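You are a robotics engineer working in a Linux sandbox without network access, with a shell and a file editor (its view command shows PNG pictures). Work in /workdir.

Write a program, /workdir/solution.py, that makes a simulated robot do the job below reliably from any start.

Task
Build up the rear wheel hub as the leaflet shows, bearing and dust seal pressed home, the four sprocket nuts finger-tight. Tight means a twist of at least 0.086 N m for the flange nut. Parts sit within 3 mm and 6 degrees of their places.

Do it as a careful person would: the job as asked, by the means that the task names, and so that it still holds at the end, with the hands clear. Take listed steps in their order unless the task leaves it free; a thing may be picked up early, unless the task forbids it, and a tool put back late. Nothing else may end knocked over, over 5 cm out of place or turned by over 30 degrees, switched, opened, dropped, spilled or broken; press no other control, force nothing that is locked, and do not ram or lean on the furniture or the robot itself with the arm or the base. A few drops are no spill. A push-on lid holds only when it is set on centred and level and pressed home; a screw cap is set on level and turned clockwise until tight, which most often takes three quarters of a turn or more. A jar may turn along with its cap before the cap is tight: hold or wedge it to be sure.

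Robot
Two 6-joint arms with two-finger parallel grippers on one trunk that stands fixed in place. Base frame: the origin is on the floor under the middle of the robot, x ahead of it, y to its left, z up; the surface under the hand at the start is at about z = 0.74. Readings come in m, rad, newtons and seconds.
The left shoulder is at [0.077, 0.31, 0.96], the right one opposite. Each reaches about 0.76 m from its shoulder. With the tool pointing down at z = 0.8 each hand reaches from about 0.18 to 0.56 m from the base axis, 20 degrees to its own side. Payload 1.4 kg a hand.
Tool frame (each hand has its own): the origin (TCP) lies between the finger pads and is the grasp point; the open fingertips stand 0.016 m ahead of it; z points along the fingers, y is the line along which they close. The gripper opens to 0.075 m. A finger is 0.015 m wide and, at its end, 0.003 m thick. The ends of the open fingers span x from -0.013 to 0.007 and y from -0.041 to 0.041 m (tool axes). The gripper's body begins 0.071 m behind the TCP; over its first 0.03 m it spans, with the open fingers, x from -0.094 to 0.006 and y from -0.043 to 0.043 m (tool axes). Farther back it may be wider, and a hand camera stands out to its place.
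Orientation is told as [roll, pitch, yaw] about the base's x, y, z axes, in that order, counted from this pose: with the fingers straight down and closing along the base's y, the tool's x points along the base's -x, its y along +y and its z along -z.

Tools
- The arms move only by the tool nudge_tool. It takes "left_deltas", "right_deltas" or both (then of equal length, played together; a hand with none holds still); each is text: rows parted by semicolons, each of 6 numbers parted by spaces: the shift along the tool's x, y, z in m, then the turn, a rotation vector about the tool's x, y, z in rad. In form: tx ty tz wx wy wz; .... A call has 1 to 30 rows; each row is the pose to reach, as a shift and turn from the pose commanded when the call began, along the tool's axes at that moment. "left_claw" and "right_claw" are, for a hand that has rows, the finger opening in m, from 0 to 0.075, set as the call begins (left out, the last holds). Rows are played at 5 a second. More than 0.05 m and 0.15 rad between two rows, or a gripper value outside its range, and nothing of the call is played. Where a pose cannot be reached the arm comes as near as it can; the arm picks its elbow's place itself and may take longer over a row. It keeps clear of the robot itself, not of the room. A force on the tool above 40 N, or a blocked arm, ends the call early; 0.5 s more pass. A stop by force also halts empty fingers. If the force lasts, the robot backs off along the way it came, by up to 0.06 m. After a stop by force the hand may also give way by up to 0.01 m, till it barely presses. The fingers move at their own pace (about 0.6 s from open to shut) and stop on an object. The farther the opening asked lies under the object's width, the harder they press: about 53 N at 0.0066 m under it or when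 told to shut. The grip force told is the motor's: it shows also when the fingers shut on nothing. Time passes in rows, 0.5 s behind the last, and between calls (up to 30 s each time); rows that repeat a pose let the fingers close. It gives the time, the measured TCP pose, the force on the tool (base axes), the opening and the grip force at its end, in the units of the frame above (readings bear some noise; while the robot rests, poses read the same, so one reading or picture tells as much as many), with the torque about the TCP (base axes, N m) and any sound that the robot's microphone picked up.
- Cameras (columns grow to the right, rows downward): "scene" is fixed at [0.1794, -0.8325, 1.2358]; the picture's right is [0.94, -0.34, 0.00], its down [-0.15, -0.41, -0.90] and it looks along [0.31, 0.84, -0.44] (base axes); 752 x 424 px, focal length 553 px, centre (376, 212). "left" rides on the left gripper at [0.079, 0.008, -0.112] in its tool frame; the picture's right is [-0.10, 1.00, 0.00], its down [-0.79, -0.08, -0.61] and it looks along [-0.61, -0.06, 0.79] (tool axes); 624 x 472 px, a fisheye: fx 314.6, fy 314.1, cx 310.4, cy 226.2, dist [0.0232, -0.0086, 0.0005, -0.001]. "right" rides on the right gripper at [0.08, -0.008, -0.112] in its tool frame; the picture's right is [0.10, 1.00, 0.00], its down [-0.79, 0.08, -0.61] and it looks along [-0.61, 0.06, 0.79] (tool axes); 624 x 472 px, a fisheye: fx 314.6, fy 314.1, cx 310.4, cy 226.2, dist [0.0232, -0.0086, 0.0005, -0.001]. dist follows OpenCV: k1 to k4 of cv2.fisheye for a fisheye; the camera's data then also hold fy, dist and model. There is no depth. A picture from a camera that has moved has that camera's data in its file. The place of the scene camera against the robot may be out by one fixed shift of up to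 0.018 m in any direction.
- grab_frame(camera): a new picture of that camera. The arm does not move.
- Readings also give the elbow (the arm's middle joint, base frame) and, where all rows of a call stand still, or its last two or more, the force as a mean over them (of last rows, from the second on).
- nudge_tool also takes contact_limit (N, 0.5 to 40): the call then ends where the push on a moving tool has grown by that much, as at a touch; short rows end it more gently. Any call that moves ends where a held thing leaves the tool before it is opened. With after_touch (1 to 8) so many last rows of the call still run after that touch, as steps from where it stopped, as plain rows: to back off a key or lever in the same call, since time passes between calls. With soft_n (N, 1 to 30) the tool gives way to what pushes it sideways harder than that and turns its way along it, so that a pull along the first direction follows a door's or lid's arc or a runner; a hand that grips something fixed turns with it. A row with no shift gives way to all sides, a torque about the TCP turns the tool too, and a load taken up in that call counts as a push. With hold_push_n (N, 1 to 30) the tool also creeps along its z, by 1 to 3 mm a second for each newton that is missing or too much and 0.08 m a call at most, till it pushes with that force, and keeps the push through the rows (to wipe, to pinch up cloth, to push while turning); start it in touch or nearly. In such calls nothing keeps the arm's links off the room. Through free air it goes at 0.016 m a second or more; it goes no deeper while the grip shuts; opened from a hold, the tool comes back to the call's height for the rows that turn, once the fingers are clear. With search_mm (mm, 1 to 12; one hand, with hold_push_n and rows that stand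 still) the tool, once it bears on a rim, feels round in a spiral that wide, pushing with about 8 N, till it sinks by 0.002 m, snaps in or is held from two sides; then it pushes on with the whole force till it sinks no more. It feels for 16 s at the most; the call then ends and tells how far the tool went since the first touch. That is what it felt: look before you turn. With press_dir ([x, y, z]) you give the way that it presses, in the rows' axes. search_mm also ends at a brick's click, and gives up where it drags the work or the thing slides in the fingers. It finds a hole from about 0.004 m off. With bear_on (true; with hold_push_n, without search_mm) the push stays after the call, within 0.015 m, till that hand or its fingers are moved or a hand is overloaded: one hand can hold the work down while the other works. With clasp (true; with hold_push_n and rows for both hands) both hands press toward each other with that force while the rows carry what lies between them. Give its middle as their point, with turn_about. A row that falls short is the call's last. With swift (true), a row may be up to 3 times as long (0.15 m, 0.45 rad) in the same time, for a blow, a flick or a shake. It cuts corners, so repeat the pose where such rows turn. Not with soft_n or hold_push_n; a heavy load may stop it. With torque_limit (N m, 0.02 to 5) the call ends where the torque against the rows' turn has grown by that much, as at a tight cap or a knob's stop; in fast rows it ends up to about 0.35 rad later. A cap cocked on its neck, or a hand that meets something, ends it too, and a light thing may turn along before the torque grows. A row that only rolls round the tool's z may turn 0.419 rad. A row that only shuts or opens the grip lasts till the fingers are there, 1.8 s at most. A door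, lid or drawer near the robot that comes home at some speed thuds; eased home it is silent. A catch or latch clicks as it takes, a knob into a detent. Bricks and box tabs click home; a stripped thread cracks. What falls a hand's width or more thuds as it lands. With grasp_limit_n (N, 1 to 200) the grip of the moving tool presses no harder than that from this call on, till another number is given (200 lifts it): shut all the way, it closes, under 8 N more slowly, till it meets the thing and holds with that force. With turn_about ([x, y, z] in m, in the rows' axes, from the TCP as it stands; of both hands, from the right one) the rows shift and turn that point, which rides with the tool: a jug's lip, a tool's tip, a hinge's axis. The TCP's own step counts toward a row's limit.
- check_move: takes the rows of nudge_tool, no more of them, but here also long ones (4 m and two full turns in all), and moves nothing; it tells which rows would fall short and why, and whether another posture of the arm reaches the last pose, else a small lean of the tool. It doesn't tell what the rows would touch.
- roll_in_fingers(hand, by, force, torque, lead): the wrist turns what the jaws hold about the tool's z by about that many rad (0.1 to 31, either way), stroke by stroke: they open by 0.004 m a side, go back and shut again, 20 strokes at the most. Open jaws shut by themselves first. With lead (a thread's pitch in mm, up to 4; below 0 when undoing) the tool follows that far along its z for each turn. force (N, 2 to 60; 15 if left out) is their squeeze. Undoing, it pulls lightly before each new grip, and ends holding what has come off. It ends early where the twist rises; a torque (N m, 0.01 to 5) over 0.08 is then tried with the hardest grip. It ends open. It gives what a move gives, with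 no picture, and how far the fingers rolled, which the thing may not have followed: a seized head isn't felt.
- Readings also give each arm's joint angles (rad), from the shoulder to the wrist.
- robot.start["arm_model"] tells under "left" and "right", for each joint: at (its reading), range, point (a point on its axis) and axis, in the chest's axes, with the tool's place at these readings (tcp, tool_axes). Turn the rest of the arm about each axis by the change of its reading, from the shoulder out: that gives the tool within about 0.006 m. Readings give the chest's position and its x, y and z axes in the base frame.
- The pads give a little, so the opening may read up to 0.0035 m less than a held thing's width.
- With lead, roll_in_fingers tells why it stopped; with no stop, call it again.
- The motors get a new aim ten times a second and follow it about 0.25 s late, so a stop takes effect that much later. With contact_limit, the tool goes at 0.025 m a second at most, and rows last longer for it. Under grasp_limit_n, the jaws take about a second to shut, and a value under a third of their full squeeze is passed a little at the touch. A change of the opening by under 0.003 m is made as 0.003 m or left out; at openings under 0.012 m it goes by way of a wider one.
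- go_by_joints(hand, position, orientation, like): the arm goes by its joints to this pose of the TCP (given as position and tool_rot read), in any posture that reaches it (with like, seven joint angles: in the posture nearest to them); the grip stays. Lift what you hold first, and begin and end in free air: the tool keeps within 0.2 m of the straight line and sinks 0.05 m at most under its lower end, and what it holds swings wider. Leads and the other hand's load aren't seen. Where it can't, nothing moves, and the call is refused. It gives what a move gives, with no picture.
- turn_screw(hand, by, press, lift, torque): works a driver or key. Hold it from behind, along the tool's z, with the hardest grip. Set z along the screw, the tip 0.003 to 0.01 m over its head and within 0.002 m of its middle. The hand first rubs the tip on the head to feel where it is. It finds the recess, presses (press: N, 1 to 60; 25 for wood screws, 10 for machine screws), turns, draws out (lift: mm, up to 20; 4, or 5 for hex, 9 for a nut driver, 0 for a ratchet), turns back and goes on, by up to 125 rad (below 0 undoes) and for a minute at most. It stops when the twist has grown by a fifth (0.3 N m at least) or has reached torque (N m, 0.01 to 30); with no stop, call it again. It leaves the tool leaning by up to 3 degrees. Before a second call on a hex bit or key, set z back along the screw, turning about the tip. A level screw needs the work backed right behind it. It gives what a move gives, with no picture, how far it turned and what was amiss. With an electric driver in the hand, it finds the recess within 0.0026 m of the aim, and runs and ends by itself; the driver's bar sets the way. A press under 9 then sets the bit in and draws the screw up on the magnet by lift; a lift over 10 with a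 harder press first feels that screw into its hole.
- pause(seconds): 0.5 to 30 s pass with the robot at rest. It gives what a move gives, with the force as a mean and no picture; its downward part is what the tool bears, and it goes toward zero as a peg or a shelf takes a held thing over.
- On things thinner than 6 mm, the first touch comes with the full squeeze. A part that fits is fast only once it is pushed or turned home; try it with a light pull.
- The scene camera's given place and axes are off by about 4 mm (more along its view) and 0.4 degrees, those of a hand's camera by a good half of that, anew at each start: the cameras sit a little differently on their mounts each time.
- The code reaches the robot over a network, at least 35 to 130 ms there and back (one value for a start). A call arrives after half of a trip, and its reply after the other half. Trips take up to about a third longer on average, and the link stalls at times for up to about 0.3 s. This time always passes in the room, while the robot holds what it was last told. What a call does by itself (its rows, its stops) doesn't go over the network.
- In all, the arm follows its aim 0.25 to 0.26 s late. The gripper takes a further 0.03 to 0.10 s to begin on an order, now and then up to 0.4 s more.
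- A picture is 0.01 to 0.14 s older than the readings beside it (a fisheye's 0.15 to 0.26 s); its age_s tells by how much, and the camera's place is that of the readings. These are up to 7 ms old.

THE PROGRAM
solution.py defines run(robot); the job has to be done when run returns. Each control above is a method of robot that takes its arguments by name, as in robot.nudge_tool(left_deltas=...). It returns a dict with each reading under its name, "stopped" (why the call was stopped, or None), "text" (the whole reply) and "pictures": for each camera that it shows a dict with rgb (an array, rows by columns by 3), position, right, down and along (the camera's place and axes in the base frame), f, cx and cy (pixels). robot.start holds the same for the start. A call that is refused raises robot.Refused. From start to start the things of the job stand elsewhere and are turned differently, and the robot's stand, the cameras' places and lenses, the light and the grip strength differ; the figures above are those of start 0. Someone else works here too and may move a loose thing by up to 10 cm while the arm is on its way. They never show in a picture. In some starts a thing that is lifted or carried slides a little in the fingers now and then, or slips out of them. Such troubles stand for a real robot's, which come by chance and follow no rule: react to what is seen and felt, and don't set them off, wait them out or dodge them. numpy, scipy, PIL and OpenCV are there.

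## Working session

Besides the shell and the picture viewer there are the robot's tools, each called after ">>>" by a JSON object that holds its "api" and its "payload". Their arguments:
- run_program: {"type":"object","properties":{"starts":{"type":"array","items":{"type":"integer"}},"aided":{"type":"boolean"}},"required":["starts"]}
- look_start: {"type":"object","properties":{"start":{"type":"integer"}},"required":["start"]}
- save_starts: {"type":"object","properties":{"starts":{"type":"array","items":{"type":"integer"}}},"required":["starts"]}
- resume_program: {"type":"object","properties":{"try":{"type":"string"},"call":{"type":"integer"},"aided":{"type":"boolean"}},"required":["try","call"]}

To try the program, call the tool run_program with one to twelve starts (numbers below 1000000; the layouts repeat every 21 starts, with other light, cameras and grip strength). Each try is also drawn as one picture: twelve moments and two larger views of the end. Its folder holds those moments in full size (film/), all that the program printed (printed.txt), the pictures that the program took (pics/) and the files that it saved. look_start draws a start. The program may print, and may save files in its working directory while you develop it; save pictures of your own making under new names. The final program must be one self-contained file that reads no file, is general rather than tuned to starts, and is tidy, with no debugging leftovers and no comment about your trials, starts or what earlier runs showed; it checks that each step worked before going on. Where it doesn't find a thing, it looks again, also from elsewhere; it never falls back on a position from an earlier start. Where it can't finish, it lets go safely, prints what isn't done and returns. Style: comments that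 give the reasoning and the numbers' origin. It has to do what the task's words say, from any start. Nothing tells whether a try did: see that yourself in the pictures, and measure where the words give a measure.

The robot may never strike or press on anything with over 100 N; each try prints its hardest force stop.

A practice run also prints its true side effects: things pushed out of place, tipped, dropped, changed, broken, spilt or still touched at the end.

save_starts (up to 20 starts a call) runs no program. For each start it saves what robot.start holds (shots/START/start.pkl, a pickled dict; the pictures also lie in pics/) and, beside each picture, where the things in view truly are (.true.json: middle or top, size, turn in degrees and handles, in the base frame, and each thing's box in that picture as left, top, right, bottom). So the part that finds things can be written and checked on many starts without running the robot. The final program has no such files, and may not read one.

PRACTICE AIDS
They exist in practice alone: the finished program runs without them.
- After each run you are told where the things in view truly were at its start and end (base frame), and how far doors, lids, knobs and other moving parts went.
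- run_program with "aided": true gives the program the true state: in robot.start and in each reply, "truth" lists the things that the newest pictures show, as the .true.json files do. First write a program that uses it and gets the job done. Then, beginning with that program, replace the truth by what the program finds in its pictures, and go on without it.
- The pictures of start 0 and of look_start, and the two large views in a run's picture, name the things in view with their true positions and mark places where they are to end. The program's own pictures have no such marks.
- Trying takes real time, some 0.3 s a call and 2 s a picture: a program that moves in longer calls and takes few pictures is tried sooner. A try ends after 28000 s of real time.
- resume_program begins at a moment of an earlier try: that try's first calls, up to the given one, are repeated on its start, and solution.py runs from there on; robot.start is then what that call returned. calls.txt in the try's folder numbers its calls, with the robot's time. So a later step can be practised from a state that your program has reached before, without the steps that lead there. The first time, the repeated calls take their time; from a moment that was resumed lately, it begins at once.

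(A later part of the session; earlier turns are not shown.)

```bash
cd /workdir; cat src/e_bench.py
```

```text
# ---------------------------------------------------------------- the kinds of parts

ALL_TURNS = np.array([turn(z=yaw) for yaw in np.arange(24) * 15 * DEG])
LEANS = tuple(np.arange(14) * 0.07)       # at 0.91 rad the camera comes down to the bench
TIPS = 16 * MM                   # from the TCP to the fingertips


def round_grips(radius, z, width, angles, at=0):
    """Grips (x, y, height of the fingertips, yaw, width) that close along a radius of a circle about (at, 0)."""
    return [(at + radius * np.cos(a), radius * np.sin(a), z, a + side * np.pi / 2, width) for a in angles for side in (-1, 1)]


class Kind:
    """A sort of part. It looks alike in `turns` places round its axis (0: in all), and `discs` (x, y, radius, top) cover it."""

    def __init__(self, name, shape, colour, grips, count=1, turns=0, discs=None, rough=(), weight=0.3, rest=0, squeeze=200):
        self.name, self.shape, self.colour, self.count, self.turns = name, shape, colour, count, turns
        self.grips, self.rough, self.weight, self.rest, self.squeeze = grips, list(rough), weight, rest * MM, squeeze
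        self.discs = np.array(discs or [(0, 0, shape.radius / MM, shape.height / MM)]) * MM
        self.radius = (length(self.discs[:, :2]) + self.discs[:, 2]).max()
        self.sort, self.postures, self.flips = self, [self], []
        self.hull = np.vstack([arc(radius, z, at=(x, y))[::3, :3] * MM for x, y, radius, top in self.discs / MM for z in (0, top)])

    def may_fall(self, angle, turns, discs, grips, flips):
        """Adds a way to lie, tipped by `angle` about y. Let go after any of the rotations `flips`, it lies nearer to upright."""
        shape = Shape([self.shape.sharp], self.shape.solid, self.shape.barrels, self.shape.set_on_bench(turn(y=angle * DEG)))
        fallen = Kind(self.name, shape, self.colour, grips, turns=turns, discs=discs, squeeze=min(self.squeeze, 20))
        fallen.sort, fallen.flips = self, [shape.set_on_bench(turn(*np.multiply(flip, DEG))) for flip in flips]
        self.postures.append(fallen)

    def yaws(self):
        """The turns to start a fit from: so close that the part's rim moves by 7 mm from one to the next."""
        return np.arange(0, 2 * np.pi / self.turns - 0.01, min(7 * MM / self.radius, 20 * DEG)) if self.turns else [0.0]

    def likenesses(self):
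        """The turns that leave the part as it is."""
        return ALL_TURNS[::len(ALL_TURNS) // self.turns if self.turns else 1]

    def doubt(self, across):
        """How far a part that stands on the bench may be from where it is thought to be; the rack may tilt its sprocket."""
        return spread(across, 3, 3, 6) if self.rest else spread(across, 1.5, 0.4, 8)

    @functools.cache
    def grasps(self, leans, rough):
        """The tool's poses in the part's frame, with the width, the lean and a cost for each."""
        grasps = []
        for (x, y, z, yaw, width, *cost), lean in itertools.product(self.grips + self.rough * rough, leans):
            # The more the fingers lean, the more it is a corner, 6 mm off the axis, that grips and that is lowest.
            corner = 5.4 * np.sin(lean)
            tips = tool_pose(np.array([x, y, z + (6 - abs(corner)) * abs(np.sin(lean))]) * MM, yaw, lean)
            grasps.append((tips @ shift(x=-corner * MM, z=-TIPS), width * MM, lean, abs(lean) + sum(cost)))
        return [np.array(column) for column in zip(*grasps)]


ROUND, HALF_ROUND, QUARTERS = np.arange(36) * 10 * DEG, np.arange(18) * 10 * DEG, np.arange(4) * 90 * DEG
# The hub is drawn along by its wall, clear of the ribs and above the flange.
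HUBS = Kind("hub", HUB, "grey", round_grips(58.4, 54, 4.2, np.add.outer(QUARTERS, np.arange(25, 66, 10) * DEG).ravel()),
            turns=4, discs=[(0, 0, 72, 50.3), (0, 0, 60.5, 62)], weight=0)
CARRIERS = Kind("carrier", CARRIER, "grey", round_grips(0, 27, 51.6, QUARTERS[:2]), turns=4,
                discs=[(0, 0, 58, 24), (0, 0, 49, 41)], weight=4.7)
# The sprocket is wider than the fingers open, so they take it between bore and rim. It lies on a rack.
SPROCKETS = Kind("sprocket", SPROCKET, "black", round_grips(49.7, 1, 47, ROUND), turns=4, discs=[(0, 0, 74, 6)], weight=6.2, rest=9)
# A damper is taken across one lobe, lightly, since it squashes. Where that is out of reach it is taken askew, or
# at worst from corner to corner, which mostly just spins it round.
DAMPERS = Kind("damper", DAMPER, "black", round_grips(40, 15, 30.6, (-0.41, 0.41), -POCKET), count=4, turns=1, squeeze=15,
               discs=[(1, 17.5, 21, 22), (1, -17.5, 21, 22)],
               rough=[(x, y, 12, yaw + skew, width, 0.1) for x, y, _, yaw, width in round_grips(40, 0, 31, (-0.5, -0.3, 0.3, 0.5), -POCKET)
                      for skew in (-0.15, 0, 0.15)]
               + [(-7.5, side * 10.3, 12, side * 67 * DEG + yaw, 58, 0.8) for side in (-1, 1) for yaw in QUARTERS[1::2]])
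BEARINGS = Kind("bearing", BEARING, "red", round_grips(0, 5.5, 36.6, HALF_ROUND))
# The seal is soft; held by its wall it stays round.
SEALS = Kind("seal", SEAL, "green", round_grips(16, 2.5, 8, ROUND), squeeze=12)
TUBES = Kind("tube", TUBE, "black", round_grips(0, 21, 18.9, HALF_ROUND))
COLLARS = Kind("collar", COLLAR, "plain", round_grips(0, 12, 22.4, HALF_ROUND))
NUTS = Kind("nut", NUT, "brass", round_grips(0, 4.5, 13, np.arange(3) * np.pi / 3), count=4, turns=6, squeeze=30)
# Large parts come first, so that no small one is made out in a piece of a large one.
KINDS = [HUBS, CARRIERS, SPROCKETS, DAMPERS, BEARINGS, SEALS, TUBES, COLLARS, NUTS]

# How a part may lie that has slipped out of the fingers. Taken with the fingers leaning one way and let go with them
# leaning the other, it turns by up to 118 degrees; the rest it falls by itself, or it takes a second go.
FLIP_LEANS = tuple(np.arange(-10, 14) * 0.07)
TUBES.may_fall(90, 2, [(x, 0, 12.6, 19) for x in (-8.5, 8.5)], [(0, 0, 3, yaw, 18.9) for yaw in (0, np.pi)], [(0, -85, 0)])
COLLARS.may_fall(90, 2, [(0, 0, 15.5, 22.4)], [(x, 0, 5, yaw, 22.4) for x in (0, 3) for yaw in (0, np.pi)], [(0, -78, 0)])
NUTS.may_fall(100, 1, [(0, 0, 10, 17)], [(x, 0, 3, yaw, 17) for x in (0, 2) for yaw in (0, np.pi)], [(0, -80, 0)])
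NUTS.may_fall(180, 6, [(0, 0, 8.6, 12)], [(0, 0, 5, yaw, 17) for yaw in (0, np.pi)], [(0, 85, 0)])
# Upside down, a damper is taken by one lobe and stood on the other. On its side it is tipped toward its bridge.
DAMPERS.may_fall(180, 1, [(0, 17.5, 21, 22), (0, -17.5, 21, 22)], round_grips(40, 13, 30.6, (np.pi - 0.5, np.pi + 0.5), POCKET),
                 [118 * np.array([side * np.cos(0.5), -np.sin(0.5), 0]) for side in (-1, 1)])
for SIDE in (-1, 1):
    DAMPERS.may_fall(SIDE * 90, 1, [(0, y, 16, 36) for y in (-25, 0, 25)],
                     [(0, y, 23, yaw, 22) for y in (-14, 14) for yaw in QUARTERS[1::2]], [(0, -SIDE * 52, 0)])


class Part:
    def __init__(self, kind, pose):
        self.kind, self.shape, self.pose, self.level, self.fitted = kind, kind.shape, pose, TABLE, False

    def discs(self):
        """Rows of x, y, radius and the height of the top, on the bench."""
        tops = apply(self.pose, self.kind.discs[:, [0, 1, 3]])
        return np.c_[tops[:, :2], self.kind.discs[:, 2], tops[:, 2]]



# ---------------------------------------------------------------- the bench and what lies on it

CELL = 2.5 * MM
GRID = np.stack(np.meshgrid(np.arange(0.2, 0.96, CELL), np.arange(-0.7, 0.7, CELL), indexing="ij"), -1)
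SURE, DOUBTFUL = 0.6, 0.4         # shares of a shape's edges that match: on bare wood about 0.2 do


def disc(radius):
    return cv2.getStructuringElement(cv2.MORPH_ELLIPSE, (2 * round(radius / CELL) + 1,) * 2)


def lookup(chart, points):
    cells = np.clip(np.round((points[..., :2] - GRID[0, 0]) / CELL).astype(int), 0, np.array(chart.shape) - 1)
    return chart[cells[..., 0], cells[..., 1]]


def largest_patch(mask):
    """The convex hull of a mask's largest patch."""
    count, patches, sizes, _ = cv2.connectedComponentsWithStats(mask)
    hull = np.zeros_like(mask)
    if count > 1:
        cv2.fillConvexPoly(hull, cv2.convexHull(cv2.findNonZero(np.uint8(patches == 1 + sizes[1:, -1].argmax()))), 1)
    return hull


def stencil(kind, yaw):
    """Weights that count the cells under a part for it and those just round it against it."""
    half = round(kind.radius / CELL) + 5
    inside = np.zeros((2 * half + 1,) * 2, np.uint8)
    corners = np.round(apply(turn(z=yaw), kind.hull)[:, 1::-1] / CELL * 16).astype(np.int32) + 16 * half
    cv2.fillConvexPoly(inside, cv2.convexHull(corners), 1, shift=4)
    inside, around = cv2.erode(inside, disc(CELL)), cv2.dilate(inside, disc(4 * CELL)) - inside
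    return inside / inside.sum() - 0.7 * around / around.sum()


class Bench:
    def __init__(self):
        self.parts = []
        self.lost = []                               # kinds and last places of parts that have yet to be looked for
        self.dropped = set()                         # the kinds of which one may have fallen over
        self.hints = []                              # places where something was seen that may be a missing part
        # How far each cell lies inside the bench's free top. Until that is seen, it is taken to be what both hands reach.
        self.margin = np.min((0.24, 0.35) - abs(GRID - (0.54, 0)), axis=-1)
        # The leaflet's ends in y and its foot as a polynomial in y. Until it is seen, it is taken to be near and wide.
        self.leaflet = -1.0, 1.0, [0.0, 0.62]

    def all(self, kind):
        return [part for part in self.parts if part.kind.sort is kind]

    def missing(self):
        return [kind for kind in KINDS if len(self.all(kind)) < kind.count]

    def around(self, pose, *but):
        """The parts, as (shape, pose), that are near enough to hide something at this pose."""
        return [(part.shape, part.pose) for part in self.parts
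                if part not in but and length(part.pose[:2, 3] - pose[:2, 3]) < part.kind.radius + 0.1]

    def votes(self, views, colour, z, farthest):
        """For each cell at height z: how many views show it in this colour, and how many show it at all."""
        shown, seen = np.zeros((2, *GRID.shape[:2]), np.float32)
        for view in views:
            unexplained = np.uint8(view.past_hand)
            for part in self.parts:
                cv2.fillConvexPoly(unexplained, cv2.convexHull(np.int32(np.round(view.project(apply(part.pose, part.kind.hull))))), 0)
            unexplained = cv2.erode(unexplained, np.ones((7, 7)))
            pixels = np.float32(view.project(np.dstack([GRID, np.full(GRID.shape[:2], z)])))
            near = length(GRID - view.eye[:2]) < farthest
            shown += near * cv2.remap(unexplained * view.colours[colour], pixels, None, cv2.INTER_NEAREST)
            seen += near * cv2.remap(unexplained, pixels, None, cv2.INTER_NEAREST)
        return shown, seen

    def best_views(self, views, kind, pose, *but):
        """The views that show most of a part at this pose, the best first."""
        whole, shown = [], []
        for view in views:
            if view.in_frame(view.project(pose[:3, 3])):
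                extents = [view.trace(edges, pose)[3].sum() for edges in (
                    view.seen_edges(kind.shape, pose, self.around(pose, *but)), view.seen_edges(kind.shape, pose, (), past_hand=False))]
                if extents[0] > 0.6 * extents[1]:
                    shown.append((extents[0], view))
        return [view for _, view in sorted(shown, key=lambda pair: -pair[0])]

    def refine(self, view, shape, guess, doubt, pixels, *but, yaws=(0,), reach=5):
        """The best fit of a shape within so many pixels of `guess`, from a start at each of these further turns."""
        others, fits = self.around(guess, *but), []
        for yaw in yaws:
            start = guess @ turn(z=yaw)
            # The slide gives a direction; the range is that which departs least from the guess, above all in height.
            ray = view.slide(shape, start, pixels, others)[:3, 3] - view.eye
            weighted = ray / doubt[:3] ** 2
            start = rigid(start[:3, :3], view.eye + ray * (weighted @ (guess[:3, 3] - view.eye)) / (weighted @ ray))
            fits.append(view.fit(shape, start, doubt, others, reach))
        return max(fits, key=lambda fit: fit.match)

    def patches(self, views, kind):
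        """Where a patch of this kind's colour and size stands out, as (score, pose), the likeliest first."""
        level = TABLE + kind.rest
        shown, seen = self.votes(views, kind.colour, level + kind.shape.height / 2, 0.45)
        # Floor and leaflet are grey and black too: along their borders nothing stands out.
        share = np.where(self.margin > 0, shown / (seen + 0.3), kind.colour in ("plain", "grey", "black"))
        yaws = kind.yaws()[::2] if kind.turns == 1 else [0.0]
        scores = np.array([cv2.filter2D(share, -1, stencil(kind, yaw)) for yaw in yaws])
        scores *= (self.margin > 0) & (self.gaps(GRID) > 0.5 * kind.discs[0, 2])
        while scores.max() > 0.28:
            index, *cell = np.unravel_index(scores.argmax(), scores.shape)
            yield scores.max(), upright((*GRID[tuple(cell)], level), yaws[index])
            scores *= length(GRID - GRID[tuple(cell)]) > max(kind.radius, 0.02)

    def identify(self, views, kinds, guess, *but):
        """The part, of one of these kinds, that explains most of what the best two views show near `guess`, and how well it matches."""
        found = []
        for view in self.best_views(views, kinds[0], guess, *but)[:2]:
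            for kind in kinds:
                # A damper's patch tells which way it lies, though not which is its front.
                yaws = np.add.outer([0, np.pi], [-0.2, 0, 0.2]).ravel() if kind.sort is DAMPERS else kind.yaws()
                found.append(self.refine(view, kind.shape, guess, kind.doubt(8), 12, *but, yaws=yaws))
        if not found:
            return None, 0
        fits = np.reshape(found, (-1, len(kinds))).T
        evidence = [sum(fit.extent * (fit.match - DOUBTFUL) for fit in each) for each in fits]
        best = max(fits[np.argmax(evidence)], key=lambda fit: fit.match)
        LOG("identify", views, kinds, guess, fits, evidence)
        return Part(kinds[np.argmax(evidence)], best.pose), best.match

    def search(self, views):
        """Adds the missing parts that these views show."""
        self.hints = []
        for kind in self.missing():
            for score, guess in itertools.islice(self.patches(views, kind), 6 if kind.radius > 0.03 else 20):
                part, match = self.identify(views, kind.postures if kind in self.dropped else [kind], guess)
                if match > SURE and self.gaps(part.pose[:2, 3]) > 0.5 * kind.discs[0, 2]:
                    self.parts.append(part)
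                elif lookup(self.margin, guess[:2, 3]) > 0.015:
                    self.hints.append((score, kind, guess[:2, 3]))
                if kind not in self.missing():
                    break

    def resight(self, view, part, pixels):
        """Takes a loose part's place from this view. Returns how well it matched there."""
        guess = part.pose if part.kind.rest else levelled(part.pose, part.level)
        # A nut's flats show only from close by.
        yaws = np.array([0, -20, 20]) * DEG if part.kind.sort is NUTS and pixels > 5 else [0]
        fit = self.refine(view, part.shape, guess, part.kind.doubt(0.4 * pixels), pixels, part, yaws=yaws)
        if fit.match > DOUBTFUL:
            part.pose = fit.pose if part.kind.rest else levelled(fit.pose, fit.pose[2, 3])
        LOG("sight", part, view, fit.match, guess)
        return fit.match

    def lose(self, part):
        self.parts.remove(part)
        self.lost.append((part.kind.sort, part.pose[:2, 3]))
        self.dropped.add(part.kind.sort)

    def review(self, view, *but):
        """Checks the loose parts near the hand, and strikes out those that are no longer where they were."""
        for part in [part for part in self.parts if not part.fitted and part not in but]:
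            if length(part.pose[:2, 3] - view.tool[:2, 3]) < 0.1 + part.kind.radius and self.best_views([view], part.kind, part.pose, part):
                if self.resight(view, part, 12) < DOUBTFUL - 0.07:
                    self.lose(part)

    def discs(self, *but):
        return np.vstack([np.zeros((0, 4))] + [part.discs() for part in self.parts if part not in but])

    def gaps(self, places, *but):
        """How far these places lie from the nearest part."""
        return functools.reduce(np.minimum, (length(places[..., :2] - (x, y)) - radius for x, y, radius, _ in self.discs(*but)), 1.0)

    def chart(self, views):
        """Finds the bench's top from where the views show wood, and on it the leaflet from where they show paper."""
        wood, seen = self.votes(views, "wood", TABLE, 0.6)
        paper, _ = self.votes(views, "grey", TABLE, 0.6)
        top = largest_patch(cv2.erode(np.uint8(wood > 0.6 * seen), disc(CELL)))
        paper = top * (paper > 0.5 * seen) * (wood < 0.15 * seen)
        for operation, radius in ((cv2.MORPH_CLOSE, 0.005), (cv2.MORPH_OPEN, 0.015), (cv2.MORPH_CLOSE, 0.04)):
            paper = cv2.morphologyEx(paper, operation, disc(radius))
        paper = largest_patch(paper)
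        if paper.any():
            # Of the leaning leaflet only the foot is seen where it is.
            columns = np.flatnonzero(paper.any(axis=0))
            x, y = GRID[paper.argmax(axis=0)[columns], columns].T
            foot = np.polyfit(y[len(y) // 5:-len(y) // 5], x[len(y) // 5:-len(y) // 5], 1)
            ends = y[x < np.polyval(foot, y) + 0.03]
            self.leaflet = ends.min(), ends.max(), foot
        self.margin = np.minimum(cv2.distanceTransform(top, cv2.DIST_L2, 5) * CELL,
                                 self.off_leaflet(np.dstack([GRID, np.full(top.shape, TABLE)])))

    def off_leaflet(self, points):
        """How far points are from the leaflet. It leans back by some 30 degrees; 24 are allowed for."""
        right, left, foot = self.leaflet
        x, y, z = np.moveaxis(points, -1, 0)
        return np.maximum(np.maximum(right - y, y - left), 0.91 * (np.polyval(foot, y) + 0.45 * (z - TABLE) - x)) - 4 * MM

    def clearance(self, points, *but):
        """For each set of points: how near it comes to the leaflet or a part."""
        least = self.off_leaflet(points).min(axis=-1)
        for x, y, radius, top in self.discs(*but):
            least = np.minimum(least, np.maximum(length(points[..., :2] - (x, y)) - radius, points[..., 2] - top).min(axis=-1))
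        return least

    def skyline(self):
        """The height of the highest part; that of the hub, if it is yet to be found."""
        return max(TABLE + HUB.height, self.discs()[:, 3].max(initial=0))
```

```bash
cd /workdir; cat src/f_hand.py
```

```text
# ---------------------------------------------------------------- a hand at work

GAP = 14 * MM                    # how much wider than a part the fingers stand when they go down over it
SHUT = 13 * MM                   # an opening at which the fingers hide little and don't yet count as a grip
RAKE = 0.06                      # how far a part is drawn that no grip reaches
# Points on the fingers (which move out by half the opening), and on rail, wrist and camera, in the tool's frame.
FINGER_POINTS = np.array([(x, side * thick, 16 - rise) for side in (-1, 1) for rise, thick in ((0, 3), (6, 4), (13, 5.5), (25, 7.5), (45, 15.5), (62, 22))
                          for x in np.linspace(6, -6.5 - 0.88 * rise, 3 + (rise > 20))]) * MM
BODY_POINTS = np.array([*itertools.product((6, -25, -60, -94), (-46, -15, 15, 46), (-68,)), *itertools.product((-94,), (-45, 45), (-100,)),
                        (-80, 0, -170), (-80, 0, -240), *itertools.product((75, 97), (-16, 16), (-110, -132))]) * MM


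class Setback(Exception):
    """A step didn't go as planned. It can be tried again."""


class Hand(Arm):
    def __init__(self, robot, side, readings, bench):
        super().__init__(robot, side, readings)
        self.bench, self.berth = bench, tool_pose((0.25, 0.42 * np.sign(SHOULDERS[side][1]), 0.97), 0)
        self.part, self.grip, self.width = None, None, 0.0     # what it holds, its pose in the tool's frame, the opening
        # What the joints' friction leaves an arrival short by, where the last one was, and how many there were in a row.
        self.trim, self.arrival, self.arrivals = np.zeros(6), np.eye(4), 0

    # -- what can be reached, and how easily

    def range(self, places):
        return length(places[..., :2] - self.foot(self.errors)[:2, 3])

    def outline(self, opening):
        """Points on the hand, and on what it holds, in the tool's frame; also for a list of openings."""
        points = np.vstack([FINGER_POINTS, BODY_POINTS] + ([apply(self.grip, self.part.kind.hull)] if self.part else []))
        outward = np.zeros_like(points)
        outward[:len(FINGER_POINTS), 1] = np.sign(FINGER_POINTS[:, 1]) / 2
        return points + np.multiply.outer(opening, outward)

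    def clearance(self, poses, opening, *but):
        points = apply(poses, self.outline(opening))
        tips, body = (z.min(axis=-1) - TABLE for z in np.split(points[..., 2], np.cumsum([len(FINGER_POINTS), len(BODY_POINTS)]), -1)[:2])
        # The fingertips may come right down to the bench.
        return np.minimum(self.bench.clearance(points, *but), np.where(tips > -MM, body, tips))

    def effort(self, poses, opening, lift, *but):
        """A cost for each of the tool's poses, in radians of lean; infinite if it, or `lift` above it, can't be had."""
        slack = np.minimum(self.slack(poses), self.slack(shift(z=lift) @ poses))
        room = np.zeros(slack.shape)
        room[slack > 0] = self.clearance(poses[slack > 0], np.broadcast_to(opening, slack.shape)[slack > 0], *but)
        cost = abs(self.solve(poses)[..., 4:]) @ (0.15, 0.05) + 1.5 * np.maximum(0.2 - slack, 0) + 40 * np.maximum(12 * MM - room, 0)
        return np.where(room > 2 * MM, cost, np.inf)

    def within_reach(self, pose):
        """The pose, drawn back toward the shoulder as far as need be."""
        out = (pose[:3, 3] - SHOULDERS[self.side]) * [1, 1, 0]
        poses = np.array([shift(*-out / length(out) * back) @ pose for back in np.arange(0, 0.1, 2 * MM)])
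        return poses[np.minimum(self.slack(poses), 0).argmax()]

    def vantages(self, point, distances, swings, rolls=(0,)):
        """The free poses from which the camera sees a point above the fingers, the least contorted first."""
        ahead, poses, costs = heading(point - SHOULDERS[self.side]), [], []
        for distance, swing, roll, lean in itertools.product(distances, swings, rolls, np.arange(-0.1, 0.9, 0.1)):
            axes = tool_pose((0, 0, 0), ahead + swing, lean) @ turn(z=roll)
            poses.append(shift(*point - apply(axes, self.given_mount[:3, 3] + distance * np.array([-0.35, 0, 0.94]))) @ axes)
            costs.append(abs(lean) + 0.4 * abs(swing))
        poses = np.array(poses)[np.argsort(costs)]
        high = poses[:, 2, 3] > self.bench.skyline() + 0.05
        return poses[high & (self.slack(poses) > 0.05) & (self.clearance(poses, 0.075) > 0.03)]

    # -- moving

    def give(self, joints, force, point=(0, 0, 0)):
        """How far past their place the soft joints have to be aimed to exert this force at a point of the tool."""
        lever = forward(joints)[:3, :3] @ point
        return jacobian(joints).T @ np.r_[force, np.cross(lever, force)] / STIFFNESS

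    def aim_for(self, pose):
        joints = self.solve(moved(pose, self.trim))
        return joints + (self.give(joints, self.part.kind.weight * UP, self.grip[:3, 3]) if self.part else 0)

    def move(self, path, claw=None, **options):
        stop = self.play(path, claw, **options)
        if self.part and abs(self.opening() - self.width) > 5 * MM:
            raise Setback(f"the {self.part.kind.name} slipped out of the fingers")
        if stop:
            raise Setback(stop)

    def through(self, aims, pace):
        path = []
        for aim in aims:
            path += self.rows_to(aim, pace, path[-1] if path else None)
        return path

    def climb(self, pose, height):
        """Poses that lead straight up from this one until hand and load are above `height`."""
        rise = height - apply(pose, self.outline(self.opening()))[:, 2].min()
        return [pose] + [self.within_reach(shift(z=z) @ pose) for z in np.linspace(0, rise, int(np.ceil(max(rise, 0) / 0.02)) + 1)[1:]]

    def rise(self, height=None):
        poses = self.climb(self.pose(), height or self.bench.skyline() + 0.02)[1:]
        if poses:
            self.move(self.through(map(self.aim_for, poses), 0.02))
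        if self.adrift:
            self.anchor()

    def travel(self, pose, claw=None, rest=1):
        """Goes up, across and down to a pose, high enough to clear everything on the way."""
        opening = max(self.opening(), claw or 0)
        for height in self.bench.skyline() + np.array([0.02, 0.04, 0.07, 0.11]):
            down = self.climb(pose, height)[::-1]
            across = self.rows_to(self.solve(down[0]), 0.015, self.solve(self.climb(self.pose(), height)[-1]))
            if self.clearance(self.true_pose(np.array(across)), opening).min() > 0.012:
                break
        else:
            raise Setback("no clear way for the hand")
        self.rise(height)
        path = self.through(map(self.aim_for, down[:1] + down), 0.025 if self.part else 0.035)
        self.move(path + path[-1:] * rest, claw)

    def arrive(self, pose):
        """Comes to a pose with every joint turning its usual way, so that friction stops it equally short each time."""
        joints, aim = self.solve(pose), self.aim_for(pose)
        axes, drop = turn(z=joints[0])[:3, :3], 12 * MM
        run = joints - self.solve(moved(pose, np.r_[axes @ (-drop * abs(pose[:2, 2] @ axes[:2, 0]), 0, drop), axes @ (2 * DEG, 0, 0)]))
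        run[5] = run[5] if abs(run[5]) > 0.015 else 0.02
        self.move(self.rows_to(aim - run, 0.02) + [aim - run * left for left in (1, 0.65, 0.35, 0.15, 0, 0)])
        LOG("arrive", self, pose)
        # Each arrival also has a chance error of about 1 mm, so the trim is a mean over those at one place.
        self.arrivals = self.arrivals + 1 if length(offset(self.arrival, pose)[:3]) < 0.06 else 1
        self.arrival, bound = pose, spread(6, 8, 1.5, 1.5)
        self.trim = np.clip(self.trim + offset(self.pose(), pose) / min(self.arrivals + 0.4, 3.5), -bound, bound)

    def creep(self, *poses, pace=3 * MM):
        """Moves slowly through these poses, and keeps whatever push the arm has."""
        lead = self.aim - self.joints()
        path = self.through([self.solve(pose) + lead for pose in poses], pace)
        self.move(path + path[-1:])

    def bear(self, newtons):
        """Pushes down with this force, beside the weight of what is held."""
        joints = self.joints()
        path = self.rows_to(joints + self.give(joints, -newtons * UP), 0.015)
        return self.play(path + path[-1:] * 2)

    def look_at(self, point, distances=(0.26, 0.3, 0.35, 0.42)):
        for distance in distances:
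            poses = self.vantages(np.array(point), [distance], (0, -0.4, 0.4, -0.8, 0.8))
            if len(poses):
                self.travel(poses[0], None if self.part else SHUT, rest=4)
                return self.look()
        raise Setback("no pose to look from")

    def parked(self):
        return length(self.pose()[:3, 3] - self.berth[:3, 3]) < 0.05

    def park(self):
        if not self.parked():
            self.travel(self.berth)

    # -- taking and letting go

    def sight(self, part, pixels):
        view = self.look()
        if self.bench.resight(view, part, pixels) < DOUBTFUL:
            self.bench.lose(part)
            raise Setback(f"the {part.kind.name} isn't where it was")
        return view

    def take(self, part, grasp, width):
        """Grips a part, with the tool at `grasp` in its frame. Each look, from nearer, corrects the next move."""
        def above(lift):
            return shift(z=lift) @ part.pose @ grasp

        name, claw = part.kind.name, min(width + GAP, 0.075)
        depth = part.shape.height - apply(grasp, (0, 0, TIPS))[2]
        hover = self.within_reach(above(max(depth + 0.03, 0.05)))
        self.travel(hover, claw, rest=0)
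        self.arrive(hover)
        self.bench.review(self.sight(part, 20), part)
        if part.level == TABLE and np.isinf(self.effort(above(0)[None], claw, 0.02, part)[0]):
            raise Setback(f"the {name} has to be taken another way")
        self.arrive(self.within_reach(above(depth + 9 * MM)))
        self.sight(part, 8)
        for tolerance in np.array([1.2, 1.5, 2, 3]) * MM:
            self.arrive(above(0))
            miss = offset(self.sight(part, 4).tool, above(0))
            LOG("miss", miss)
            if length(miss[:2]) < 1.3 * tolerance and abs(miss[2]) < tolerance * (1 + (part.shape.height > 0.02) / 2):
                break
        else:
            raise Setback(f"the fingers don't get round the {name}")
        # The jolt of the jaws on a hard part can read as a force that stops the call.
        if self.play([self.aim] * 7, 0, grasp_limit_n=part.kind.squeeze):
            self.move([self.aim] * 5, 0)
        # The pads give by up to 3.5 mm, and rubber by more.
        if not -6.5 * MM < self.opening() - width < 3 * MM:
            raise Setback(f"the grip on the {name} is {self.opening() / MM:.1f} mm wide")
        view = self.look()
        fit = view.fit(part.shape, part.pose, spread(2, 0.7, 0.2 + 200 * part.kind.radius ** 2, 5), self.bench.around(part.pose, part), reach=5)
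        self.bench.parts.remove(part)
        self.part, self.grip, self.width = part, inverse(view.tool) @ fit.pose, self.opening()
        LOG("grip", self, view, fit, grasp)

    def let_go(self, pose):
        """Opens the fingers a little; the part is then taken to be at `pose`."""
        part, self.part = self.part, None
        part.pose = pose
        self.bench.parts.append(part)
        self.move([self.aim] * 4, max(self.width + 0.01, 0.015), grasp_limit_n=200)
        return part

    def carry_over(self, goal):
        """Carries the held part to above a goal, and looks."""
        pose = self.climb(goal @ inverse(self.grip), self.bench.skyline() + 0.012)[-1]
        self.travel(pose, rest=0)
        self.arrive(pose)
        return self.look()

    def see_held(self, view, *near):
        """Takes the part's pose in the fingers from a view: it may have slid."""
        kind, guess = self.part.kind, view.tool @ self.grip
        # One picture tells little of a small part's range and tilt, so these are let be unless the part has clearly shifted.
        doubt = spread(0.3, 0.3, 0.2 + 300 * kind.radius ** 2, 2)
        fit = view.fit(kind.shape, guess, doubt, near, reach=4)
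        if fit.match < SURE + 0.05:
            shifted = view.fit(kind.shape, view.slide(kind.shape, guess, 16, near), doubt * [1, 1, 1, 3, 3, 2], near, reach=7)
            fit = shifted if shifted.match > fit.match + 0.12 else fit
        self.grip = inverse(view.tool) @ fit.pose
        LOG("held", self, view, fit, guess)
        return fit

    def set_down(self, goal):
        """Stands the held part on the bench."""
        self.see_held(self.carry_over(goal))
        self.arrive(shift(z=6 * MM) @ goal @ inverse(self.grip))
        self.creep(shift(z=-2 * MM) @ goal @ inverse(self.grip))
        self.bear(0.5)
        self.let_go(levelled(self.pose() @ self.grip, TABLE)).level = TABLE
        self.rise()

    def tip_out(self, goal):
        """Lets go of the held part just over the bench, to fall as it will, and draws the fingers back along themselves."""
        self.carry_over(goal)
        pose = goal @ inverse(self.grip)
        self.arrive(shift(z=8 * MM) @ pose)
        self.arrive(pose)
        self.bench.lose(self.let_go(goal))
        self.creep(self.within_reach(shift(z=5 * MM) @ self.pose() @ shift(z=-0.04)), pace=5 * MM)
        self.rise()

    def rake(self, part):
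        """Draws a part from beyond any grip. Rolled on its side, the hand can lean further, and lay its shut fingers on the part's top."""
        ahead = heading(part.pose[:3, 3] - SHOULDERS[self.side])
        points = apply(inverse(upright(part.pose[:3, 3], ahead)) @ part.pose, part.shape.points)
        # Reaching over the far edge, the slanting fingers hook the part; short of it they have only friction.
        edge = points[abs(points[:, 1]) < 7 * MM, 0].max() + 4 * MM
        choices = list(itertools.product(np.arange(edge, -3 * MM, -2 * MM), np.arange(0.8, 1.2, 0.03), (-1, 1)))
        poses = np.array([upright((0, 0, 0), ahead) @ tool_pose((out, 0, part.shape.height), 0, lean) @ turn(z=side * np.pi / 2)
                          @ shift(y=side * 3 * MM, z=-TIPS) for out, lean, side in choices])
        back = upright((0, 0, 0), ahead) @ shift(-RAKE) @ upright((0, 0, 0), -ahead)
        costs = sum(self.effort(way @ shift(*part.pose[:3, 3]) @ poses, 0.0, 0.02, part) for way in (np.eye(4), back))
        costs -= 150 * np.array(choices)[:, 0]
        track = np.linspace(part.pose[:2, 3], (back @ part.pose)[:2, 3], 8)
        if np.isinf(costs.min()) or self.bench.gaps(track, part).min() < part.kind.radius:
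            return False

        def above(lift):
            return shift(*part.pose[:3, 3] + lift * UP) @ poses[costs.argmin()]

        self.travel(self.within_reach(above(0.03)), 0, rest=0)
        for lift in (0.02, 8 * MM, 5 * MM):
            self.arrive(self.within_reach(above(lift)))
            LOG("miss", offset(self.pose(), above(lift)))
            self.sight(part, 15)
        self.creep(shift(z=-8 * MM) @ self.pose())
        self.bear(3)
        start = self.pose()
        self.creep(*[shift(*back[:3, 3] * share) @ start for share in np.linspace(0, 1, 7)[1:]])
        part.pose = back @ part.pose
        self.bench.lose(part)
        self.rise()
        self.move([self.aim] * 2, SHUT)
        return True
```

```bash
cd /workdir; sed -n 1,330p src/g_job.py
```

```text
# ---------------------------------------------------------------- the job

Plan = collections.namedtuple("Plan", "cost hand part grasp width goal")
# Heights of a part's foot over that of its base (the hub, later the carrier), in mm: at home, resting on the rim of its
# hole, where it is let down to, and below which it has gone in. Small parts first feel for the rim, `aside` from the hole.
Seat = collections.namedtuple("Seat", "home rim low inside aside")
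SEATS = {TUBES: Seat(15, 49.7, 42, 46.5, 5), BEARINGS: Seat(50, 61.5, 56, 60.4, 5), DAMPERS: Seat(38, 62, 46, 56, 0),
         CARRIERS: Seat(45.5, 61.5, 45, 50, 0), SPROCKETS: Seat(24.3, 41, 38, 39.7, 0), NUTS: Seat(30.3, 41, 37, 39.9, 6.5),
         SEALS: Seat(29, 37.5, 32, 36, 0), COLLARS: Seat(29, 36, 29, 33, 5)}
HOVER = 5.5                      # how many mm over the rim a part is lined up
# A hole takes a part from 1.5 mm off. If the pictures mislead by more, landing at these shifts makes up for it.
DITHER = np.array([(0, 0), (0, 0), (1.3, 0), (-1.3, 0), (0, 1.3), (0, -1.3)]) * MM
POCKETS = [turn(z=yaw + np.pi / 4) @ shift(POCKET * MM) for yaw in QUARTERS]
CROSSWISE = [shift(*np.array(STUDS[index]) * MM) for index in (0, 2, 1, 3)]
SURVEY = [(0.4, 0.45), (0.64, 0.45), (0.68, 0.16), (0.54, 0.02), (0.4, 0.13)]     # places to look at, on each hand's side
NUT_RANGE = 0.42                 # within this of a shoulder, upright fingers reach all studs of the hub
PITCH, STROKE, NUT_CLAW = 1.25 * MM, 120 * DEG, 22 * MM
# How far apart the fingertips stand to press on a part, and the forces that they try. Above 40 N the robot stops.
PRESSES = {TUBES: (0.012, (3, 6)), BEARINGS: (0.027, (4, 10, 16, 22, 28, 34, 38)), DAMPERS: (0.03, (3, 6)), CARRIERS: (0.042, (4, 10, 16)),
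           SPROCKETS: (0.06, (3, 6)), SEALS: (0.028, (4, 10, 16, 22, 28, 34, 38)), COLLARS: (0.014, (3, 8, 14))}


class Job:
    def __init__(self, robot):
        self.bench, readings = Bench(), dict(robot.start)
        self.refusal = robot.Refused
        self.hands = [Hand(robot, side, readings, self.bench) for side in SHOULDERS]
        self.base = None             # the part that the next ones are lined up with
        self.site = None             # where the hub is to be built up
        self.base_yaw = 0.0          # its turn as last seen with nothing in the way
        self.rack = None             # where the sprocket's rack is
        self.pending = None          # a part that has been put in but may not be home yet, and its place

    def use(self, hand):
        """Gets the other hand out of the way."""
        for other in self.hands:
            if other is not hand:
                other.park()
        return hand

    def nearest_hand(self, place):
        return min(self.hands, key=lambda hand: hand.range(place))

    # -- getting to know the arms and the bench

    def get_bearings(self):
        self.bench.parts, calibration, views = [], Calibration(self.hands), []
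        for hand in self.hands:
            views += [self.use(hand).look_at((x, y * np.sign(SHOULDERS[hand.side][1]), TABLE), (0.33, 0.38, 0.44)) for x, y in SURVEY]
        for view in views[::2]:
            calibration.add_fingers(view)
        hub = self.spot_hub(views, calibration)
        for hand in self.hands[::-1]:
            views += self.circle_hub(self.use(hand), hub, calibration)
        self.map_bench(views, hub)
        # Parts to both sides of the hub extend the calibration over the bench.
        for part in self.bench.all(CARRIERS) + self.bench.all(DAMPERS):
            for view in self.bench.best_views(views, part.kind, part.pose, part)[:8]:
                fit = self.bench.refine(view, part.shape, part.pose, spread(10, 10, 5, 8), 8, part)
                if fit.match > SURE:
                    calibration.add(view, fit, part)
        misses = calibration.solve()
        LOG("cal", np.percentile(misses, (50, 75, 90, 100)), len(misses))
        if np.median(misses) > 20:
            raise Setback("the pictures don't agree on where the arms are")
        self.map_bench(views, hub)
        LOG("missing", [kind.name for kind in self.bench.missing()], self.bench.leaflet)

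    def spot_hub(self, views, calibration):
        """Finds the hub while the cameras' places are still degrees off."""
        found = []
        for view in sorted(views, key=lambda view: abs(view.eye[1])):
            for _, guess in itertools.islice(self.bench.patches([view], HUBS), 4):
                if self.bench.best_views([view], HUBS, guess):
                    found.append((view.seek(HUB, guess, 30, HUBS.yaws()[::3], (0.9, 1, 1.1)), view))
            if found and max(fit.match for fit, _ in found) > SURE:
                fit, view = max(found, key=lambda pair: pair[0].match)
                self.base = Part(HUBS, fit.pose)
                self.bench.parts.append(self.base)
                calibration.add(view, fit, self.base)
                calibration.solve()
                return self.base
        raise Setback("the hub isn't to be seen")

    def circle_hub(self, hand, hub, calibration):
        """Looks at the hub from postures that differ as much as they can, and calibrates the arm on it."""
        for farthest, lean in ((0.3, 0.65), (0.35, 0.75), (0.45, 0.85)):
            poses = hand.vantages(hub.pose[:3, 3] + 0.05 * UP, np.arange(0.2, farthest + 0.01, 0.05), (-1.1, -0.55, 0, 0.55, 1.1), (-0.8, 0, 0.8))
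            poses = poses[(poses[:, 2, 3] > TABLE + 0.135) & (poses[:, 2, 2] < -np.cos(lean))]
            if len(poses) > 15:
                break
        joints, order, views = hand.solve(poses) * [2, 2, 2, 1.5, 1.5, 0.7], [0], []
        while len(order) < min(8, len(poses)):
            order.append(length(joints[:, None] - joints[order]).min(axis=1).argmax())
        for pose in poses[sorted(order, key=lambda index: joints[index, 5]) if len(poses) else []]:
            hand.travel(pose, 0.05, rest=4)
            view = hand.look()
            fit = view.seek(HUB, hub.pose, 60, (-0.12, 0, 0.12), (0.9, 1, 1.1))
            LOG("circle", hand.side, fit.match, offset(hub.pose, fit.pose))
            if fit.match > SURE:
                calibration.add(view, fit, hub)
                calibration.add_fingers(view)
                calibration.solve()
                views.append(view)
        if len(views) < 3:
            raise Setback("too few views of the hub")
        return views

    def map_bench(self, views, hub):
        for view in views:
            view.locate()
        self.bench.parts = [hub]
        self.bench.chart(views)
        self.bench.search(views)
        self.rack = next((part.pose[:2, 3] for part in self.bench.all(SPROCKETS)), None)

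    def look_for(self, kind, count, last=None, looks=30):
        """Looks until so many parts of a kind are known: where one was last or may be, then ever farther away."""
        anywhere = [np.array([x, y]) for x in (0.4, 0.55, 0.7) for y in np.arange(-0.6, 0.55, 0.16)]
        anywhere.sort(key=lambda place: -self.bench.gaps(place) if last is None else length(place - last))
        views, seen = [], []
        while len(self.bench.all(kind)) < count:
            hints = [place for _, which, place in sorted(self.bench.hints, key=lambda hint: -hint[0])
                     if which is kind and (last is None or length(place - last) < 0.2)]
            places = [place for place in [last] + hints + anywhere if place is not None and all(length(place - done) > 0.04 for done in seen)]
            if not places or len(seen) == looks:
                return False
            seen.append(places[0])
            try:
                views.append(self.use(self.nearest_hand(places[0])).look_at((*places[0], TABLE)))
            except Setback as setback:
                print("Setback:", setback)
                continue
            self.bench.review(views[-1])
            self.bench.search(views[-3:])
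            LOG("find", kind.name, places[0], [kind.name for kind in self.bench.missing()])
        return True

    def look_for_lost(self):
        """A part that lies where it isn't known might be knocked over, so it is looked for at once."""
        while self.bench.lost:
            kind, place = self.bench.lost.pop()
            self.look_for(kind, min(len(self.bench.all(kind)) + 1, kind.count), place, 6)

    def find(self, kind):
        """The parts of a kind that are still to be fitted; at least one."""
        self.look_for_lost()
        if not self.look_for(kind, sum(part.fitted for part in self.bench.all(kind)) + 1):
            raise Setback(f"no {kind.name} is to be found")
        return [part for part in self.bench.all(kind) if not part.fitted]

    # -- making room

    def way_gaps(self, places, start, end):
        """How far places lie from the strip that the hub sweeps between two points."""
        run = end - start
        along = np.clip(dot(places - start, run) / (dot(run, run) + 1e-9), 0, 1)
        return length(places - start - along[..., None] * run) - HUBS.radius

    def in_the_way(self, sites):
        """For each loose part: whether it keeps the hub from being drawn to each of these sites."""
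        start, blocking = self.base.pose[:2, 3], {}
        for part in self.bench.parts:
            if part is not self.base:
                blocking[part] = np.any([(self.way_gaps(disc[:2], start, sites) < disc[2] + 0.012) | (length(sites - disc[:2]) < HUBS.radius + disc[2] + 0.02)
                                         for disc in part.discs()], axis=0)
        return blocking

    def choose_site(self):
        """A place where one hand reaches all studs upright and the other as much as can be, with few parts in the way."""
        main = self.nearest_hand(np.mean([part.pose[:2, 3] for part in self.bench.parts if part.kind in (HUBS, NUTS, CARRIERS, SPROCKETS)], axis=0))
        other = self.hands[1 - self.hands.index(main)]
        sites, margins = GRID[::2, ::2][self.bench.margin[::2, ::2] > 0.06], self.bench.margin[::2, ::2][self.bench.margin[::2, ::2] > 0.06]
        costs = (200 * np.maximum(main.range(sites) - NUT_RANGE + 0.005, 0) + 25 * np.maximum(other.range(sites) - 0.46, 0)
                 + 60 * np.maximum(0.08 - margins, 0) + 2 * length(sites - self.base.pose[:2, 3]))
        costs += sum(blocks * (1 + part.kind.weight / 3) for part, blocks in self.in_the_way(sites).items())
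        self.site = sites[costs.argmin()]
        LOG("site", self.site, costs.min(), self.base.pose[:2, 3])

    def spots(self, part):
        """Free places for a part in all its turns, as costs and poses; those near the hub's site cost least."""
        # A part that is tipped out needs room to fall.
        places, radius = GRID[::8, ::8], part.kind.radius + 0.02 * bool(part.kind.flips)
        room = np.minimum(self.bench.gaps(places, part), self.way_gaps(places, self.base.pose[:2, 3], self.site) - 0.015) - radius
        if self.rack is not None:
            room = np.minimum(room, length(places - self.rack) - radius - 0.11)
        edge, way = self.bench.margin[::8, ::8] - radius, length(places - part.pose[:2, 3])
        far = np.min([hand.range(places) + max(hand.range(self.site) - 0.48, 0) * 2 for hand in self.hands], axis=0)
        costs = 6 * np.maximum(far - 0.44, 0) + 15 * np.maximum(0.05 - room, 0) + 10 * np.maximum(0.05 - edge, 0) + 0.5 * way
        free = (room > 0.02) & (edge > 0.012) & (way > 0.04) & (far < 0.68)
        spins = ALL_TURNS[::2]
        return np.repeat(costs[free], len(spins)), np.array([upright((*place, TABLE)) @ spins for place in places[free]]).reshape(-1, 4, 4)

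    def plans(self, hands, part, starts, goals, extra=0, leans=LEANS, rough=False):
        """From each pose in `starts`, the easiest way to take a part and bring it to one of the goals, which may cost `extra`."""
        grasps, widths, leans, prices = part.kind.grasps(leans, rough)
        # A part that has to be taken off the hub again can't keep the fingers clear of the hub.
        but = [part] + [other for other in self.bench.parts if other.fitted and part.level > TABLE]
        plans = [Plan(np.inf, *[None] * 5)] * len(starts)
        for hand in hands:
            def taking(picks):
                return hand.effort(starts[:, None] @ grasps[picks], widths[picks] + GAP, 0.03, *but)

            def putting(picks):
                return (hand.effort(goals[:, None] @ grasps[picks], widths[picks] + 0.01, 0.02, *but).T + extra).T

            # The end with the fewer poses tells which grasps of each lean are worth trying at the other.
            costs = prices + (taking if len(starts) < len(goals) else putting)(slice(None)).min(axis=0)
            few = 200 // max(len(starts), len(goals)) + 3
            picks = [index for value in set(leans) for index in np.argsort(np.where(leans == value, costs, np.inf))[:few]
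                     if leans[index] == value and np.isfinite(costs[index])]
            if picks:
                ends = putting(picks)
                for start, totals in enumerate(taking(picks) + prices[picks] + ends.min(axis=0)):
                    best = totals.argmin()
                    if totals[best] < plans[start].cost:
                        plans[start] = Plan(totals[best], hand, part, grasps[picks[best]], widths[picks[best]], goals[ends[:, best].argmin()])
        return plans

    def best_move(self, part, goals, costs, leans):
        """The easiest plan that takes a part to one of many goals, trying the cheapest goals first."""
        starts = part.pose @ part.kind.likenesses() if part.kind.flips else part.pose[None]
        for best in np.array_split(costs.argsort(), len(costs) // 500 + 1) if len(costs) else []:
            plan, start = min(zip(self.plans(self.hands, part, starts, goals[best], costs[best], leans, rough=True), starts), key=lambda pair: pair[0].cost)
            if plan.hand:
                part.pose = start
                return plan
        return None

    def set_aside(self, part, onward=None, depth=2):
        """Moves a part to a free place from where `onward` costs little, and turns it over if it has fallen.

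        If the fingers can't get at it, it is raked nearer, or its nearest neighbour is moved.
        """
        costs, goals = self.spots(part)
        if part.kind.flips:
            flipped = np.concatenate([shift(z=2 * MM) @ goals @ flip for flip in part.kind.flips])
            plan = self.best_move(part, flipped, np.tile(costs, len(part.kind.flips)), FLIP_LEANS)
            if plan:
                LOG("flip", plan)
                self.use(plan.hand).take(part, plan.grasp, plan.width)
                return plan.hand.tip_out(plan.goal)
        elif onward and len(goals):
            costs += np.minimum([plan.cost for plan in onward(part, goals)], 2.5) * 1.5
        plan, hand = self.best_move(part, goals, costs, LEANS), self.nearest_hand(part.pose[:2, 3])
        if plan:
            LOG("ferry", plan)
            self.use(plan.hand).take(part, plan.grasp, plan.width)
            return plan.hand.set_down(plan.goal)
        if hand.range(part.pose[:2, 3]) > 0.62 and self.use(hand).rake(part):
            return None
        neighbours = [other for other in self.bench.parts if other is not part and other is not self.base and not other.fitted]
        if not depth or not neighbours:
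            raise Setback(f"no way to take the {part.kind.name}")
        return self.set_aside(min(neighbours, key=lambda other: length(other.pose[:2, 3] - part.pose[:2, 3]) - other.kind.radius), None, depth - 1)

    def draw_hub_near(self):
        """The hub stands beyond the reach of upright fingers, so it is slid to the front of the bench."""
        self.base, = self.find(HUBS)
        self.choose_site()
        hub, tolerance = self.base, 8 * MM
        for _ in range(14):
            self.look_for_lost()
            blocking = [part for part, blocks in self.in_the_way(self.site).items() if blocks]
            if length(hub.pose[:2, 3] - self.site) < tolerance:
                hub.fitted = True
                return
            if blocking:
                self.set_aside(min(blocking, key=lambda part: part.kind.weight + part.pose[0, 3]))
                continue
            yaws = np.arange(-2, 3) * 0.3
            # The soft arm trails by some 7 mm as it drags.
            way, tolerance = self.site - hub.pose[:2, 3], tolerance + 3 * MM
            goals = np.array([upright((*self.site + way / length(way) * 7 * MM, TABLE), yaw_of(hub.pose) + yaw) for yaw in yaws])
            plan, = self.plans(self.hands, hub, hub.pose[None], goals, 0.3 * abs(yaws))
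            if not plan.hand:
                raise Setback("no way to take hold of the hub")
            LOG("drag", plan)
            hand = self.use(plan.hand)
            hand.take(hub, plan.grasp, plan.width)
            start = hand.pose() @ hand.grip
            run = offset(start, plan.goal) * [1, 1, 0, 0, 0, 1]
            hand.creep(*[moved(start, run * share) @ inverse(hand.grip) for share in np.linspace(0, 1, 12)[1:]], pace=8 * MM)
            hand.creep(moved(start, run) @ inverse(hand.grip))
            hand.bear(0)
            hand.let_go(levelled(hand.pose() @ hand.grip, TABLE))
            hand.rise()
            hand.sight(hub, 15)
        raise Setback("the hub doesn't get to its place")

    # -- putting parts in

    def fitted(self):
        return [part for part in self.bench.parts if part.fitted]

    def see_base(self, view, pixels, *held):
        """Takes the base's pose from a view, and that of the parts on it along with it."""
        base = self.base
        others = [other for other in self.bench.around(base.pose, base) if other[0] is not SPROCKET or base.shape is not CROWN] + list(held)
        # A held part hides the studs or ribs that tell the turn.
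        guess = upright((*base.pose[:2, 3], base.level), self.base_yaw if held else yaw_of(base.pose))
        doubt = spread(3, 2, 0.6, 0.5 if held else 3)
        fit = max((view.fit(base.shape, start, doubt, others, reach=5) for start in (guess, view.slide(base.shape, guess, pixels, others))),
                  key=lambda fit: fit.match)
        if fit.match < DOUBTFUL + 0.1 and not held:
            fit = max(fit, view.seek(base.shape, guess, 130, np.arange(-40, 45, 10) * DEG, (0.9, 1, 1.1), others), key=lambda fit: fit.match)
        LOG("base", view, fit, others, held)
        if fit.match < DOUBTFUL:
            raise Setback("the hub isn't where it was")
        self.base_yaw = self.base_yaw if held else yaw_of(fit.pose)
        change = fit.pose @ inverse(base.pose)
        for part in self.fitted():
            part.pose = change @ part.pose
        return fit

    def visit(self, hand, pose, opening):
        """Looks at the base from above this pose of the tool in its frame. The two arms see it some millimetres apart."""
        pose = self.use(hand).climb(self.base.pose @ pose, self.bench.skyline() + 0.02)[-1]
        hand.travel(pose, opening, rest=4)
        view = hand.look()
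        self.see_base(view, 25)
        return view

    def fetch(self, kind, places, hands, leans):
        """Takes a part that can go to one of these places on the base. Returns the hand, and the place as the part will have it."""
        hover = shift(z=(SEATS[kind].rim + HOVER) * MM)
        spins = ALL_TURNS if kind is NUTS else kind.likenesses()
```

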